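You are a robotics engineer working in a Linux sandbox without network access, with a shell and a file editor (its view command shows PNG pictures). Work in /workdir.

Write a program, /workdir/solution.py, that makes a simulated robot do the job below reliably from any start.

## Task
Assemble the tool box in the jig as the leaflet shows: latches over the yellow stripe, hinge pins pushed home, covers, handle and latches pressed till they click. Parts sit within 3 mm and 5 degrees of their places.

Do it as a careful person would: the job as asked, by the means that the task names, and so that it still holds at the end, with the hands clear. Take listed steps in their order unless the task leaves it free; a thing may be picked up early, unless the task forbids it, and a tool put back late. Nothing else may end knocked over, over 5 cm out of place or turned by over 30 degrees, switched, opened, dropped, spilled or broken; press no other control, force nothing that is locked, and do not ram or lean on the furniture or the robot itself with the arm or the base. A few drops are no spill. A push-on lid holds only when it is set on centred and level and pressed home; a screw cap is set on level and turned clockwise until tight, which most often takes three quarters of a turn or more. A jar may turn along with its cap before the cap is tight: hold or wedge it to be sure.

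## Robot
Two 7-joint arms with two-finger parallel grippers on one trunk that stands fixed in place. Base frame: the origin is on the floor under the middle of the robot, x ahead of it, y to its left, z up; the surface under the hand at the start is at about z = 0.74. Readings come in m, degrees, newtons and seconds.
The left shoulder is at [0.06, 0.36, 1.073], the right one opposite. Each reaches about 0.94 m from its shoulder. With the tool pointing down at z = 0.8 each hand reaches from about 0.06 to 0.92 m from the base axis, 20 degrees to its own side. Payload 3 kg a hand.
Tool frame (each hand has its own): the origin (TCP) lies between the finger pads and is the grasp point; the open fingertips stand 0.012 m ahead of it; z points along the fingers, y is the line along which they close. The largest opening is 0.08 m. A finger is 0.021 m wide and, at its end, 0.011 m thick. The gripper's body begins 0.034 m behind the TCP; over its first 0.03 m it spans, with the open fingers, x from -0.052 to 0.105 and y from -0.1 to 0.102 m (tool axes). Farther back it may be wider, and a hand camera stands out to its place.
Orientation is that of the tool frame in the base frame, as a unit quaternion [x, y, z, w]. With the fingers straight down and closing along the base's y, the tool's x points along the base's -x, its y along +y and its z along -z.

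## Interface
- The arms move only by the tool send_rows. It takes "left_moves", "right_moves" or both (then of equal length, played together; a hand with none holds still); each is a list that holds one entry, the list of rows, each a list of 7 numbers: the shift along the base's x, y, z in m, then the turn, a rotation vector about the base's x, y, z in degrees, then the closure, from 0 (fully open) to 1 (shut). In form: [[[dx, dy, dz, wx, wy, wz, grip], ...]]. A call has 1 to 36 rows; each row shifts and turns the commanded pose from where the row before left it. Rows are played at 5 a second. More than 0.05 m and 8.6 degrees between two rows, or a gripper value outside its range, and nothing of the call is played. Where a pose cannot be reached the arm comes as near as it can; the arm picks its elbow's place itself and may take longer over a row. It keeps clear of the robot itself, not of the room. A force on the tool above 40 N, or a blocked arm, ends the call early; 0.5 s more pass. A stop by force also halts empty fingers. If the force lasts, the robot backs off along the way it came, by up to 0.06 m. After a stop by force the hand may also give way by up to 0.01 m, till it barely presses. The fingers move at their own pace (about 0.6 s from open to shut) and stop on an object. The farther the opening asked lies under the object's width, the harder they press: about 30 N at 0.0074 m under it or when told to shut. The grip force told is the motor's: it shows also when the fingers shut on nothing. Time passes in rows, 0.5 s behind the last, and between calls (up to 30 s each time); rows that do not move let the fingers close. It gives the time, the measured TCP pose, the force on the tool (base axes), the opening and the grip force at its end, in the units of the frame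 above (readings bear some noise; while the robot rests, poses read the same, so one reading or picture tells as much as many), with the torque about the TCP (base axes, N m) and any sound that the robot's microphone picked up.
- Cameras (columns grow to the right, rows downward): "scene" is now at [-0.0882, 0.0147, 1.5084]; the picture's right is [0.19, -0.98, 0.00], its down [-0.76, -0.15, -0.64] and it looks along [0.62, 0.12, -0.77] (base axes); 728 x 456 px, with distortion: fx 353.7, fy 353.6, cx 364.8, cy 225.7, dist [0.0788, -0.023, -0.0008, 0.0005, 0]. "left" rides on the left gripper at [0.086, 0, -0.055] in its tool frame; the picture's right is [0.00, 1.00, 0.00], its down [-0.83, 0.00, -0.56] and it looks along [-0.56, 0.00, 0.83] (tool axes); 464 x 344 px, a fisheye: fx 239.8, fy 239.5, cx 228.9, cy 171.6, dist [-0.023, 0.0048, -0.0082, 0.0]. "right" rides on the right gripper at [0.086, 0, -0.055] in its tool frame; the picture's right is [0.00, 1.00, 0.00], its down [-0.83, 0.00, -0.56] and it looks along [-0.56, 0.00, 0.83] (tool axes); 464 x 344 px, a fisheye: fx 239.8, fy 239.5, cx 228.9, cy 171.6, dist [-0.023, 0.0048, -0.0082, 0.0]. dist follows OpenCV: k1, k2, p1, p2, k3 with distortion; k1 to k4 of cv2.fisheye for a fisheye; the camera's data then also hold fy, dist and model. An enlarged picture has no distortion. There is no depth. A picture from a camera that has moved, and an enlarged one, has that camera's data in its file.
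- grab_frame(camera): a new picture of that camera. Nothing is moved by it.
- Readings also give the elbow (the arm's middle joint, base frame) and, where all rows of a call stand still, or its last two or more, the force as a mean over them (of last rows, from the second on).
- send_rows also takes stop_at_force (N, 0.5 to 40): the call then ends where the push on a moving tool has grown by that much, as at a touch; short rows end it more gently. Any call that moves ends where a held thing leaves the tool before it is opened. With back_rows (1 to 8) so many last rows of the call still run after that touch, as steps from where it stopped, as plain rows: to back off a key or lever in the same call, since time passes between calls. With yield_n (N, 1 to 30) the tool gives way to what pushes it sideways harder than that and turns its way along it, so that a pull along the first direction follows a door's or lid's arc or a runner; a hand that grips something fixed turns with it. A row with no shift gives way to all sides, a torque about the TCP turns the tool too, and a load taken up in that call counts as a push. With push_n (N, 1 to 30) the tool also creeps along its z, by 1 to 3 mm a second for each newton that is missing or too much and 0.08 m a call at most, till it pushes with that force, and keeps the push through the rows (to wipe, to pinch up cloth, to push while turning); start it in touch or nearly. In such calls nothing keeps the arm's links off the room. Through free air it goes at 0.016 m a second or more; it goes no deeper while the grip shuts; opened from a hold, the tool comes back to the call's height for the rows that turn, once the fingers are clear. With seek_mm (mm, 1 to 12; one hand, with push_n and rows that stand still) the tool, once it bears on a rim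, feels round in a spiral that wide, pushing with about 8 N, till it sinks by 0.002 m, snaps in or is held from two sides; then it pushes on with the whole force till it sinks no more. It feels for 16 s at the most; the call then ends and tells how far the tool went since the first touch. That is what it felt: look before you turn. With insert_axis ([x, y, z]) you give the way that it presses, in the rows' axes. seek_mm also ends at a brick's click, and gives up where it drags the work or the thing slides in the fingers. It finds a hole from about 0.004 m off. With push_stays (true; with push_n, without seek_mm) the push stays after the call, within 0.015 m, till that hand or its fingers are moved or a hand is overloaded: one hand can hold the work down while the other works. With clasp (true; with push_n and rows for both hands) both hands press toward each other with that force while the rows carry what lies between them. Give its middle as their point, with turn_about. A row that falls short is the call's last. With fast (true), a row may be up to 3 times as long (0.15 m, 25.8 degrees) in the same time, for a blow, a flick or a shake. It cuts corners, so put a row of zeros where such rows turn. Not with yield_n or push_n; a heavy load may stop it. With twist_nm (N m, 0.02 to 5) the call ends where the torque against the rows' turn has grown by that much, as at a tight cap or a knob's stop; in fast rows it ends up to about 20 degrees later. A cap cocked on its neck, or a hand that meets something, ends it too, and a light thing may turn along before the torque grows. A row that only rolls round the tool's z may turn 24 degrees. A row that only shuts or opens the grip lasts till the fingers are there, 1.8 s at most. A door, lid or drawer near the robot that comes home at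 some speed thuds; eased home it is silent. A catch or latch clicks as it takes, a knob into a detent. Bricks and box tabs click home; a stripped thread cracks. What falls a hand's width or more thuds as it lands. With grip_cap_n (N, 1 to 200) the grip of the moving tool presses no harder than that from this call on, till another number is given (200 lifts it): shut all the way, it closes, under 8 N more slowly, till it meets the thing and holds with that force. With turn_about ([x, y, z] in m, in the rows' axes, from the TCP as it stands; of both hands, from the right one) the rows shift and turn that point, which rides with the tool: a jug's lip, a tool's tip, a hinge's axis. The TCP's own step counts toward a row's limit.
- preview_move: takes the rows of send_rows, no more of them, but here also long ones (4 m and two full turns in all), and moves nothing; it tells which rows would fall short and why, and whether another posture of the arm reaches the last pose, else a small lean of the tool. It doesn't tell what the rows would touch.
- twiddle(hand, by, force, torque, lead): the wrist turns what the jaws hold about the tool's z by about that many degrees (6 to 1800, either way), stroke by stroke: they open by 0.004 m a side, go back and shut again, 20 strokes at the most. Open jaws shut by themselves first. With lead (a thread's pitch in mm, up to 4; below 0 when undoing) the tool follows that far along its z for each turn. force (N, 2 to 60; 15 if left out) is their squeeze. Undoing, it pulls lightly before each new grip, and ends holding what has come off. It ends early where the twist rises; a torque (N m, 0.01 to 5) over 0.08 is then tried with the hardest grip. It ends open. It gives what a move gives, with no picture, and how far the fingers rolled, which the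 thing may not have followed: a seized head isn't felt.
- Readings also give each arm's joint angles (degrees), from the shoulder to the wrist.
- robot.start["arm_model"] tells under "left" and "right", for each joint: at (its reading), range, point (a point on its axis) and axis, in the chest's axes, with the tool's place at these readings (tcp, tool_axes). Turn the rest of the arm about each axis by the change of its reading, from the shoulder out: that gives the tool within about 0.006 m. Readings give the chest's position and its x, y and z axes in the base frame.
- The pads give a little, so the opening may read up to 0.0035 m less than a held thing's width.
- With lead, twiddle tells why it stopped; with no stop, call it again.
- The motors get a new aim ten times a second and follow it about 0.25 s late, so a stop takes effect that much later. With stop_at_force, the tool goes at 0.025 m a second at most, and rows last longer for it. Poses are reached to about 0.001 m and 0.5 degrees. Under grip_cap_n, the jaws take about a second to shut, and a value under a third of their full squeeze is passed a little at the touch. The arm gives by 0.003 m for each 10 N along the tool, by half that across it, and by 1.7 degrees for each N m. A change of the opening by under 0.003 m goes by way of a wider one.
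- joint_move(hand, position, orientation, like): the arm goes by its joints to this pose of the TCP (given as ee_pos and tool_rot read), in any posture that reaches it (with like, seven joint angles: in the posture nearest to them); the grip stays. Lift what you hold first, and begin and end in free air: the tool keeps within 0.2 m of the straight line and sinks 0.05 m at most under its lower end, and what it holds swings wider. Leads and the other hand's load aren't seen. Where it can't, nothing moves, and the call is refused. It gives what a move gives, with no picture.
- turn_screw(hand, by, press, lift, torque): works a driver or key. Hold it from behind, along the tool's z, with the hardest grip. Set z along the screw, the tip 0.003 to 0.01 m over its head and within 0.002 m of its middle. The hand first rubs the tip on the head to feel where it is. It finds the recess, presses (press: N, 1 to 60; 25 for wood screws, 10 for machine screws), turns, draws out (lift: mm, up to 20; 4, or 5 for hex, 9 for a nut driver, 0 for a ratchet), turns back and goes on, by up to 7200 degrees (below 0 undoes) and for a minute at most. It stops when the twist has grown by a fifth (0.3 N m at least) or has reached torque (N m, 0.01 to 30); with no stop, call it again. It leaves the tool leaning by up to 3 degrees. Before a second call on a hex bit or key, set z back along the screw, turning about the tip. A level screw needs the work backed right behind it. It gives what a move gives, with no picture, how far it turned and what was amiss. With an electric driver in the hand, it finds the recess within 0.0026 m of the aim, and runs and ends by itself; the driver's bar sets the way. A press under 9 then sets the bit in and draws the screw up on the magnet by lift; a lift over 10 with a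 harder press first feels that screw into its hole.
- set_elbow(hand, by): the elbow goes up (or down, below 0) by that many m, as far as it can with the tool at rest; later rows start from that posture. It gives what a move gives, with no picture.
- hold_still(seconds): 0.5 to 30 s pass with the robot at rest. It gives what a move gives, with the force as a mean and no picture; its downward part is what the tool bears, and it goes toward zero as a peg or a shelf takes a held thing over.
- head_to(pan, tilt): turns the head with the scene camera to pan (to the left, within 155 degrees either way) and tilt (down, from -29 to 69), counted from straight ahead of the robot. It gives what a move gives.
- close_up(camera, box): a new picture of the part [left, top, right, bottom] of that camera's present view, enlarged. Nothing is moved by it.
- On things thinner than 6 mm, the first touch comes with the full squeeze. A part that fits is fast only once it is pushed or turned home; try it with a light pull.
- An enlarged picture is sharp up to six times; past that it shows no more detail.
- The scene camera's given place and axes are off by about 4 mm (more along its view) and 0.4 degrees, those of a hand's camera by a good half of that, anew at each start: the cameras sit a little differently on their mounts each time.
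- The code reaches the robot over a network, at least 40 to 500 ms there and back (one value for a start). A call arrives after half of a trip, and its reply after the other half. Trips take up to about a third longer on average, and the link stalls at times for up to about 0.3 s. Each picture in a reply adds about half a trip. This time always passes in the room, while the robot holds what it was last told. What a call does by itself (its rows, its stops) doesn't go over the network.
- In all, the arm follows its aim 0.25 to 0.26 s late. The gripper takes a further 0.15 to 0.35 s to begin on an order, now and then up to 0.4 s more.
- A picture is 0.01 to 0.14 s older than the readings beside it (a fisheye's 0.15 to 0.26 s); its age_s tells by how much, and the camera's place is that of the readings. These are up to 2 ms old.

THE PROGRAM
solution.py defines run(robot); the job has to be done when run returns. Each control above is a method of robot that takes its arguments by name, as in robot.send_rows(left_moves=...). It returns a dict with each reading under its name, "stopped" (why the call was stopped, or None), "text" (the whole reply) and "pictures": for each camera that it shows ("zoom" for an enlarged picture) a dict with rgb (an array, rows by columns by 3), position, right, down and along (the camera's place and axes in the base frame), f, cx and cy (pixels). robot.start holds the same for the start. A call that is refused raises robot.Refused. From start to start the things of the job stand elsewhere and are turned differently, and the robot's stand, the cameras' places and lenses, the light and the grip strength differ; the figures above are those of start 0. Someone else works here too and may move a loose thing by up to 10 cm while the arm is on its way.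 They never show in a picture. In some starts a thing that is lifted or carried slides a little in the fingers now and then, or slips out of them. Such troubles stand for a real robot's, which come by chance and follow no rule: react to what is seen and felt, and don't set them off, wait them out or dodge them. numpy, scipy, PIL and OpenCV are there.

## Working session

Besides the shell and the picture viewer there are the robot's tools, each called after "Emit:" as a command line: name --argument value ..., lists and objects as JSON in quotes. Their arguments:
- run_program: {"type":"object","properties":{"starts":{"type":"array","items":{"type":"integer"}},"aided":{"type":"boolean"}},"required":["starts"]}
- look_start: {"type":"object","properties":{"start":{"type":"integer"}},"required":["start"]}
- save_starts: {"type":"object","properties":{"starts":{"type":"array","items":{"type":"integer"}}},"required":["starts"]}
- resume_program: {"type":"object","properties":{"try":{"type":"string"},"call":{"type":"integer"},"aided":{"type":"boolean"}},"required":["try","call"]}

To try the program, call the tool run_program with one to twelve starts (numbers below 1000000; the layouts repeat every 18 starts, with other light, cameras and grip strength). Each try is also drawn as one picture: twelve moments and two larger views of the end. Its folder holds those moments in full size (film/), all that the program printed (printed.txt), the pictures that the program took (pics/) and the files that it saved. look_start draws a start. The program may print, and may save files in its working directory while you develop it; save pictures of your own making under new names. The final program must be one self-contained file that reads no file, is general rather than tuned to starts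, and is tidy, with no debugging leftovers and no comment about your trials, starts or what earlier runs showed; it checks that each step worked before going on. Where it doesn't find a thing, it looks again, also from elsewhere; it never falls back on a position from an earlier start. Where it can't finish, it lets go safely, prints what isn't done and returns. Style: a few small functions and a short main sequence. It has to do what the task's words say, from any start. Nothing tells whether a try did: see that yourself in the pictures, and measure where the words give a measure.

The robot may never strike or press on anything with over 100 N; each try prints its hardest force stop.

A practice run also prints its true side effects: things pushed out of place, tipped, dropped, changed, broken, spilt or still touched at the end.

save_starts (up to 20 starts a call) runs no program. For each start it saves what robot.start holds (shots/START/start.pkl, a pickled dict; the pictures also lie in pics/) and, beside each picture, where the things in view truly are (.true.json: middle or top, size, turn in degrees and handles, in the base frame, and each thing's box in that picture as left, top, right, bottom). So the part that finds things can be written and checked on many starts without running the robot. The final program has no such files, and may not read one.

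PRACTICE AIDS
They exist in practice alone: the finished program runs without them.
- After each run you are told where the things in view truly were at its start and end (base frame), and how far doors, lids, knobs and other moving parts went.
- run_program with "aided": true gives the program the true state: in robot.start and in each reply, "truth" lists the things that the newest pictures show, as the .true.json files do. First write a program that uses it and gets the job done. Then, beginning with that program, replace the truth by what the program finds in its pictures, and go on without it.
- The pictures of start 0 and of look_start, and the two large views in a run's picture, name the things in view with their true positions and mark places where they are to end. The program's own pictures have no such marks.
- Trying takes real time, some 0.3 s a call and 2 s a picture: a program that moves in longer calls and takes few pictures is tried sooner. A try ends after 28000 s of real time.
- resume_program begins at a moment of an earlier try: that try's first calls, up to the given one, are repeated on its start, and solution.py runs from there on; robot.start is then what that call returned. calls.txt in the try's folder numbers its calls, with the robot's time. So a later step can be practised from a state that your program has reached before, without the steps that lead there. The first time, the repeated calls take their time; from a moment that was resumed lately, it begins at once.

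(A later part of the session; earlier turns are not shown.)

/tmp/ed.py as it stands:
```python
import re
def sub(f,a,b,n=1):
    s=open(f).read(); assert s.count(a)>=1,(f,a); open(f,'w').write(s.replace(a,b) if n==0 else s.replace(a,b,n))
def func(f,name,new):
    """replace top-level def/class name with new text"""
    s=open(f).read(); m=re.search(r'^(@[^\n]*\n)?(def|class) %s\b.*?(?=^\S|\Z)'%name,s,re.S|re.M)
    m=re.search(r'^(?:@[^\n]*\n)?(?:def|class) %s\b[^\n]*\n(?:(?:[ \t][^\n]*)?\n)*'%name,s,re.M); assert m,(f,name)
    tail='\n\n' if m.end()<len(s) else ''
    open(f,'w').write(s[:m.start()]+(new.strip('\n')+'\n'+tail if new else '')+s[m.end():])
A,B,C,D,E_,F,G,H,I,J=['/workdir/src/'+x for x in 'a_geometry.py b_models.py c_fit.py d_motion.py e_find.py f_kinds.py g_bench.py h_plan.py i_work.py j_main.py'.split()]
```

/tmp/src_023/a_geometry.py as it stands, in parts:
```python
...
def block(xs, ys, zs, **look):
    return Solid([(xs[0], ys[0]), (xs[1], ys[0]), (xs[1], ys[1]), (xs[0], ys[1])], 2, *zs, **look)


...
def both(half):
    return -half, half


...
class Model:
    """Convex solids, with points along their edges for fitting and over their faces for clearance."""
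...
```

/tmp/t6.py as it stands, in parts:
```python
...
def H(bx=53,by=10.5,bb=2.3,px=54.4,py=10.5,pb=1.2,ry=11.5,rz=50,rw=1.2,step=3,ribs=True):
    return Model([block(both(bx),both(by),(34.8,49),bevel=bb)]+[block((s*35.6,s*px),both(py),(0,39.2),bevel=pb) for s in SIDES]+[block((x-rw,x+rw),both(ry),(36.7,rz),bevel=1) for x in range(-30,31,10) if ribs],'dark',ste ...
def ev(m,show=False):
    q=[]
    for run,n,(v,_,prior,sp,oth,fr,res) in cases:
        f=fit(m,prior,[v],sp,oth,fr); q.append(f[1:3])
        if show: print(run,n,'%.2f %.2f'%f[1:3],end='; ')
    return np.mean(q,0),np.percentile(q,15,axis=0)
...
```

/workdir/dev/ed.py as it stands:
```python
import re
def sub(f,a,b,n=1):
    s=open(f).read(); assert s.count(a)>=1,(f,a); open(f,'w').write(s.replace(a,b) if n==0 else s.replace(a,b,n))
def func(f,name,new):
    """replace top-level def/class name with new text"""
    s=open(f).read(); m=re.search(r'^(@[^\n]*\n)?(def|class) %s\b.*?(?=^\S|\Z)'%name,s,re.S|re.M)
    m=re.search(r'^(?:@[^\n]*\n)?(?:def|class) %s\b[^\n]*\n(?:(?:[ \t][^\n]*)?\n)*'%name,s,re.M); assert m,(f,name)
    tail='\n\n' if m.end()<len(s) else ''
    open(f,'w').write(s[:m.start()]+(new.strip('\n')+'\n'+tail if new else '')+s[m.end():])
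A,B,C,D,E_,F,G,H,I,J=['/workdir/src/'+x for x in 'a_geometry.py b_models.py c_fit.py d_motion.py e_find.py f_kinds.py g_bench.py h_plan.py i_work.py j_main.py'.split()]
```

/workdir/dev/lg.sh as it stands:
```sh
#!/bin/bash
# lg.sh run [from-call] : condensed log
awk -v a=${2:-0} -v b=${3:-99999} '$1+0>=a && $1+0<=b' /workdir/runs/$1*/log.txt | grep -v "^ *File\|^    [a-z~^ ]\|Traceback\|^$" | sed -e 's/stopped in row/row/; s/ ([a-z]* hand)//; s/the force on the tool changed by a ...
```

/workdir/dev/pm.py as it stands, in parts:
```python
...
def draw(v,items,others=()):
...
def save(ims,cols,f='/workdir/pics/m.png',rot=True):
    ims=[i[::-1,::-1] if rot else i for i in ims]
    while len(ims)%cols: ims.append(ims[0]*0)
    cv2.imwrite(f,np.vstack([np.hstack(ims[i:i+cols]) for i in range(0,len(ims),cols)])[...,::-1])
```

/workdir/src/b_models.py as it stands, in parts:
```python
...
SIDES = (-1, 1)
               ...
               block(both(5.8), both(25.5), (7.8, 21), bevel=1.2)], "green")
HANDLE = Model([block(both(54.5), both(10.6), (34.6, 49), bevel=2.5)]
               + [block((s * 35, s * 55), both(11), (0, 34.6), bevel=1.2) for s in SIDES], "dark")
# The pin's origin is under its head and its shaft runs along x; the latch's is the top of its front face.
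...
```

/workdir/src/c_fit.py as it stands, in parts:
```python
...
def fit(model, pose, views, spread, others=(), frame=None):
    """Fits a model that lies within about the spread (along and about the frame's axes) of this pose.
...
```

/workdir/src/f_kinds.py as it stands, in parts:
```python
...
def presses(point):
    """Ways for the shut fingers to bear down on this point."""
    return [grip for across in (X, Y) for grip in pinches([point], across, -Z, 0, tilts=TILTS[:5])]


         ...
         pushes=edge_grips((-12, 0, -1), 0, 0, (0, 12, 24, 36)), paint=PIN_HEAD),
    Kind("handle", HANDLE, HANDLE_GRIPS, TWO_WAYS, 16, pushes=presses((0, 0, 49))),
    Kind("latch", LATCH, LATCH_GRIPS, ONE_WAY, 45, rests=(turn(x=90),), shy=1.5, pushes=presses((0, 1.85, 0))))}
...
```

```bash
cd /workdir; cat > /tmp/t7.py <<'EOF'
exec(open('/tmp/t6.py').read().split("print('old'")[0])
m=H(ry=11.2,rz=50.3,bb=2,step=2)
print(ev(m,True))
ims=[]
for run,n,(v,_,prior,sp,oth,fr,res) in cases:
    if (run,n) in (('18',512),('39',595),('39',423),('20',793),('33',683),('18',423)):
        f=fit(m,prior,[v],sp,oth,fr); ims.append(draw(v,[(m,f.pose)],oth))
save(ims,3,rot=True)
EOF
python /tmp/t7.py
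```

```text
33 498 0.45 0.53; 33 507 0.81 0.70; 33 662 0.78 0.82; 33 671 0.62 0.64; 33 683 0.87 0.71; 18 423 0.77 0.11; 18 512 0.39 0.90; 18 521 0.85 0.77; 18 528 0.89 0.88; 24 262 0.56 0.63; 24 270 0.69 0.64; 24 468 0.52 0.67; 24 477 0.60 0.84; 24 484 0.89 0.75; 26 648 0.72 0.64; 26 657 0.67 0.64; 26 664 0.80 0.62; 39 423 0.74 0.69; 39 431 0.78 0.68; 39 595 0.46 0.40; 39 604 0.66 0.60; 39 611 0.84 0.78; 20 507 0.81 0.69; 20 776 0.55 0.66; 20 786 0.79 0.80; 20 792 0.76 0.77; 20 793 0.85 0.94; 20 808 0.79 0.92; 20 816 0.91 0.92; 28 117 0.42 0.88; 28 125 0.88 0.68; 28 585 0.00 0.00; 28 606 0.00 0.00; 28 626 0.73 0.69; 28 635 0.58 0.75; 28 642 0.61 0.83; (array([0.67, 0.67]), array([0.47, 0.61]))
```

View /workdir/pics/m.png

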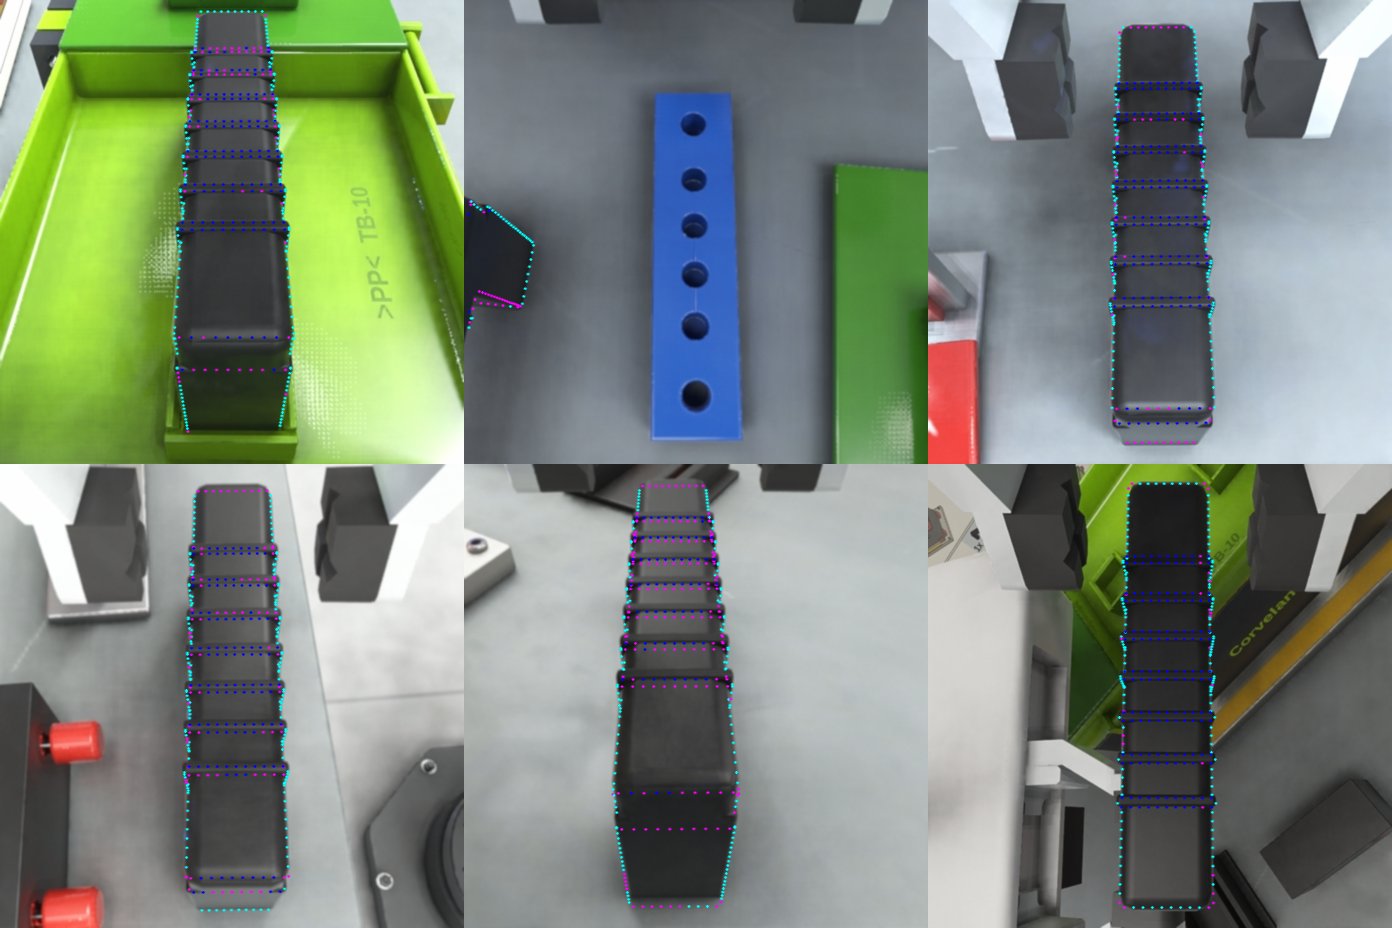

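```bash
cd /workdir; cat > /tmp/t7.py <<'EOF'
exec(open('/tmp/t6.py').read().split("print('old'")[0])
cases=[c for c in cases if (c[0],c[1]) not in (('28',585),('28',606),('18',423))]
for k in (dict(bx=53.5),dict(bx=54),dict(bx=53.5,px=55),dict(bx=54,px=55),dict(bx=53.8,px=54.8,bb=2.6),dict(bx=53.5,px=54.8,rz=50),dict(bx=53.5,px=54.8,rz=50.7),dict(bx=53.5,px=54.8,by=10.7,py=10.7,ry=11.4)):
    print(k,ev(H(**{**dict(ry=11.2,rz=50.3,bb=2,step=2.5),**k})))
EOF
python /tmp/t7.py
```

```text
{'bx': 53.5} (array([0.72, 0.75]), array([0.62, 0.64]))
{'bx': 54} (array([0.71, 0.75]), array([0.58, 0.62]))
{'bx': 53.5, 'px': 55} (array([0.73, 0.77]), array([0.64, 0.68]))
{'bx': 54, 'px': 55} (array([0.75, 0.75]), array([0.65, 0.66]))
{'bx': 53.8, 'px': 54.8, 'bb': 2.6} (array([0.74, 0.75]), array([0.64, 0.65]))
{'bx': 53.5, 'px': 54.8, 'rz': 50} (array([0.72, 0.74]), array([0.61, 0.61]))
{'bx': 53.5, 'px': 54.8, 'rz': 50.7} (array([0.76, 0.78]), array([0.67, 0.67]))
{'bx': 53.5, 'px': 54.8, 'by': 10.7, 'py': 10.7, 'ry': 11.4} (array([0.74, 0.77]), array([0.66, 0.64]))
```

```bash
cd /workdir; cat > /tmp/e4.py <<'EOF'
exec(open('/workdir/dev/ed.py').read())
sub(B,'''HANDLE = Model([block(both(54.5), both(10.6), (34.6, 49), bevel=2.5)]
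               + [block((s * 35, s * 55), both(11), (0, 34.6), bevel=1.2) for s in SIDES], "dark")''',
'''HANDLE = Model([block(both(53.7), both(10.6), (34.8, 49), bevel=2.2)]
               + [block((s * 35.6, s * 55), both(10.6), (0, 39.2), bevel=1.2) for s in SIDES]
               + [block((x - 1.2, x + 1.2), both(11.3), (36.7, 50.6), bevel=1) for x in range(-30, 31, 10)], "dark", 2.5)''')
sub(F,"presses((0, 0, 49))","presses((0, 0, 50))")
EOF
python /tmp/e4.py; f() { W=$4 dev/lg.sh 029_start$1 $2 $3 | grep -v "study\|search\|in_the" | sed 's/post \[[-0-9 ]*\]//; s/pic [0-9]* //; s/array//'; echo; }; f 26 112 430 150 | grep "LATCH\|latch\|limit" | head -14; f 26 720 1000 150 | grep -v "fit\|assemble\|examined"| head -24; f 32 1215 1330 150 | grep -v "fit BODY" | awk '!/fit LID/ || !seen[$1]++' | head -40; f 32 1490 1500 150
```

```text
112 196.9 examined latch [104, 108, 112] [740.7 -161.2 764.1] (([742.3, -162.9, 757.8]), [-0.14, 0.95, -0.26], -28) real 10
127 237.9 set_aside LATCH@[742 -163 758]
131 245.9 fit LATCH d [0.8 -1.5 0 0 0 -3.6] q 0.52 0.25 mid [743.1 -164.4 757.8] yaw -31.2
140 264.2 set_aside LATCH@[743 -164 758]
142 268.6 fit LATCH d [1.5 0.1 0 -0 -0 -3.2] q 0.49 0.00 mid [744.5 -164.3 757.8] yaw -34.4
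151 288.9 set_aside LATCH@[745 -164 758]
151 288.9 drag LATCH@[745 -164 758] Hold(right c0.1 w0 at [734 -166 777] spin 119 lean [9 5] ) [28.1 -20.9 0]
189 354.1 examined latch [181, 185, 189] [760.3 -175.2 762.9] (([762.7, -176.5, 756]), [-0.14, 0.97, -0.18], -37) real 0
346 675.1 set_aside LATCH@[763 -176 756]
346 675.1 drag LATCH@[763 -176 756] Hold(right c0.4 w0 at [743 -183 774] spin 90 lean [10 -0] ) [-10.5 -69.2 0]
388 749.5 examined latch [380, 384, 388] [768.5 -183.3 762.4] (([772.1, -182.5, 754.9]), [-0.15, 0.98, -0.14], -43) real 9
388 749.5 set_aside LATCH@[772 -182 755]
388 749.5 drag LATCH@[772 -182 755] Hold(right c0.7 w0 at [754 -187 774] spin 90 lean [10 -0] ) [-17.3 -67.8 0]
426 820.8 examined latch [418, 422, 426] [779.2 -185.1 762.7] (([776.1, -189.4, 754.2]), [-0.02, 0.98, -0.21], -45) real 14
726 1447.5 ! right row 7: TOUCH [] at [775 -205.2 769.4] F [0.8, 1.0, 0.8] w 0.1
764 1517.5 pick LATCH@[769 -201 747] Hold(right c4.5 w40 at [766 -205 756] spin 48 lean [18 -16] )
766 1524.6 ! right row 8: TOUCH [] at [765.2 -205.1 777.3] F [-1.2, -1.2, -1.2] w 51.7
766 1524.6 TROUBLE the fingers met something beside the latch
804 1587.8 pick LATCH@[770 -201 747] Hold(right c12.6 w40 at [766 -205 756] spin 48 lean [18 -16] )
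806 1595.1 ! right row 8: TOUCH [] at [764.6 -204.8 776.9] F [-0.9, -2.4, -0.2] w 52.0
806 1595.1 TROUBLE the fingers met something beside the latch
847 1660.9 pick LATCH@[770 -201 747] Hold(right c20.6 w40 at [766 -205 756] spin 48 lean [18 -16] )
849 1668.4 ! right row 9: TOUCH [] at [765.4 -205.6 777.1] F [-1.1, -1.2, -1.1] w 52.0
849 1668.4 TROUBLE the fingers met something beside the latch
887 1731.3 pick LATCH@[769 -201 747] Hold(right c28.6 w40 at [765 -205 756] spin 48 lean [18 -16] )
889 1737.9 ! right row 8: TOUCH [] at [764.8 -204.6 777.5] F [-1.6, -1.2, -0.6] w 51.7
889 1737.9 TROUBLE the fingers met something beside the latch
925 1792.7 drag LATCH@[769 -201 748] Hold(right c0.5 w0 at [765 -219 765] spin 90 lean [10 -0] ) [-14.1 -68.6 0]
929 1806.4 ! right row 7: TOUCH [] at [764.3 -219.2 766.5] F [0.1, -0.7, -0.5] w 0.0
931 1813.1 ! right row 18: the force on the tool passed its limit at 40 N (the readings are from after the stop) [] at [752.6 -279.9 753.7] F [1.0, -0
967 1875.7 pick LATCH@[767 -231 747] Hold(right c4.1 w13 at [762 -235 757] spin 135 lean [0 0] )
970 1884.9 closed 11.1 of 12.7 F [-0.7 0.1 -0.4]
971 1886.9 set_down Hold(right c4.9 w13 at [676 -239 757] spin 59 lean [0 0] )
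976 1897.1 ! right row 9: TOUCH [] at [675.5 -239 758] F [0.2, 0.0, 0.5] w 11.1
976 1897.1 let go [227.2 -109.1 -11.5 87.9 -23.5 -23.5] F [0.2 0 0.5]
982 1907.0 pick LATCH@[681 -243 747] Hold(right c0.2 w40 at [683 -243 755] spin 149 lean [6 11] )
985 1914.8 closed 39.4 of 40 F [0.3 -0.2 -0.1]
986 1916.7 hand_over Route(Hold(left c3.2 w4 at [688 -71 867] spin -89 lean [-24 -0] ) meet [574 -35 1009 4 -41 -135])
1220 2247.6 examined lid [1212, 1216, 1220] [871.4 -503.4 786.2] (([894.7, -518.4, 753.3]), [-0.0, 0.02, 1.0], 122) real 166
1224 2285.5 fit LID d [5 -0.2 1 -0.1 -0.4 -1.5] q 0.54 0.49 mid [899.7 -518.6 754.3] yaw 120.9
1224 2285.5 pick LID@[900 -519 754] Hold(right c4.5 w2 at [832 -524 767] spin -58 lean [-21 -12] )
1226 2291.7 ! right row 6: TOUCH [] at [832.5 -524 786.9] F [-0.2, 0.3, 0.6] w 14.8
1226 2291.7 TROUBLE the fingers met something beside the lid
1262 2338.5 examined lid [1254, 1258, 1262] [871.1 -503.5 784.2] (([895 , -518.7, 753.3]), [-0.0, 0.02, 1.0], 122) real 2
1262 2338.5 === assemble lid [0 0 64.3] real 3201
1266 2348.1 fit LID d [-1.8 1.8 0.4 0.3 -0.2 -0] q 0.75 0.45 mid [893.2 -516.9 753.6] yaw 122.2
1266 2348.1 pick LID@[893 -517 754] Hold(right c3.7 w2 at [826 -524 767] spin 122 lean [-21 -12] )
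1269 2355.4 closed 3.1 of 2.5 F [-0.1 0.2 1]
1270 2357.2 insert Hold(right c4.8 w2 at [778 -80 845] spin -89 lean [24 0] ) BODY@[719 -50 797] [0 0 64 0 0 0]
1276 2368.5 fit LID d [0.2 -0.2 -0.8 -0.6 1.8 -0.1] q 0.69 0.68 mid [715.2 -50.3 865.4] yaw -90.2
1279 2377.4 ! right row 9: TOUCH [] at [779.1 -79.9 852.7] F [-0.4, -0.3, -0.4] w 3.1
1281 2379.5 fit LID d [1 -0.2 -2.1 -0.5 -0.1 -0.1] q 0.20 0.55 mid [715.7 -49.6 865.3] yaw -89.7
1284 2393.5 ! right row 10: TOUCH [] at [778.2 -79.1 851.2] F [-0.2, -0.4, 0.1] w 3.1
1286 2395.7 fit LID d [0.1 0.1 -0.5 -0.2 0.3 -0.1] q 0.71 0.61 mid [713.9 -50.2 863.6] yaw -89.6
1289 2409.7 ! right row 10: TOUCH [] at [779.4 -79.3 850.9] F [0.1, 0.0, -0.2] w 3.1
1291 2411.9 fit LID d [0.1 -0.1 -0 -0.1 -0.1 -0] q 0.85 0.57 mid [715 -51.1 864] yaw -89.9
1294 2426.1 ! right row 9: TOUCH [] at [778.9 -81.9 852.5] F [-0.4, -0.5, 0.4] w 3.1
1296 2428.2 fit LID d [0 0.1 0 0.1 1 0] q 0.86 0.51 mid [715.4 -49.6 865] yaw -89.8
1299 2442.2 ! right row 10: TOUCH [] at [777.4 -79.2 851.1] F [0.2, 0.9, -0.1] w 3.1
1301 2444.3 fit LID d [-0.1 -0.1 0.2 0.2 0.1 0.1] q 0.69 0.64 mid [715 -50 863.6] yaw -89.8
1304 2457.8 ! right row 9: TOUCH [] at [779.9 -80.2 852.9] F [-2.9, -0.6, -0.1] w 3.1
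1306 2459.9 fit LID d [0.7 -0.1 -0.3 0.9 -0.5 0.4] q 0.20 0.61 mid [715.3 -48.5 865.2] yaw -89.9
1310 2475.5 let go [1.3 -0.4 64.7 0.3 0.3 0.2] F [-0.1 -0.4 7.5]
1314 2480.8 fit LID d [3 -1.1 3.3 0.1 -1.1 -0.4] q 0.54 0.48 mid [716.4 -53.2 835.7] yaw -90.1
1326 2501.3 fit LID d [3.6 -0.2 4 3.1 -1 -0.5] q 0.69 0.57 mid [717.3 -53.8 836.3] yaw -90.2
1326 2501.3 TROUBLE the lid does not sit in its place

1490 2833.9 fit HOLDER d [0.4 0.1 0.1 -0.2 -0.2 -0.1] q 0.77 0.95 mid [714.6 51.4 833.1] yaw 90.2
1490 2833.9 off [0.4 0 -0.1]
1490 2833.9 === assemble holder [100.8 0 9.3] real 3740
1497 2847.3 fit HOLDER d [-0.5 0.6 -0.1 0 -0 0.1] q 0.95 0.64 mid [463.6 -70.6 746.9] yaw 7.1
1497 2847.3 pick HOLDER@[464 -71 747] Hold(right c5.5 w22 at [463 -68 759] spin 97 lean [-12 -1] )
1499 2852.4 ! right row 8: TOUCH [] at [464.2 -68.1 779.9] F [1.0, -0.2, 0.3] w 30.8
1499 2852.4 TROUBLE the fingers met something beside the holder
```

```bash
cd /workdir && ls && wc -l src/*
```

```text
dev
pics
runs
shots
solution.py
src
start0
tr.py
  200 src/a_geometry.py
   86 src/b_models.py
  198 src/c_fit.py
  195 src/d_motion.py
  259 src/e_find.py
  113 src/f_kinds.py
  296 src/g_bench.py
  208 src/h_plan.py
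  341 src/i_work.py
   67 src/j_main.py
 1963 total
```

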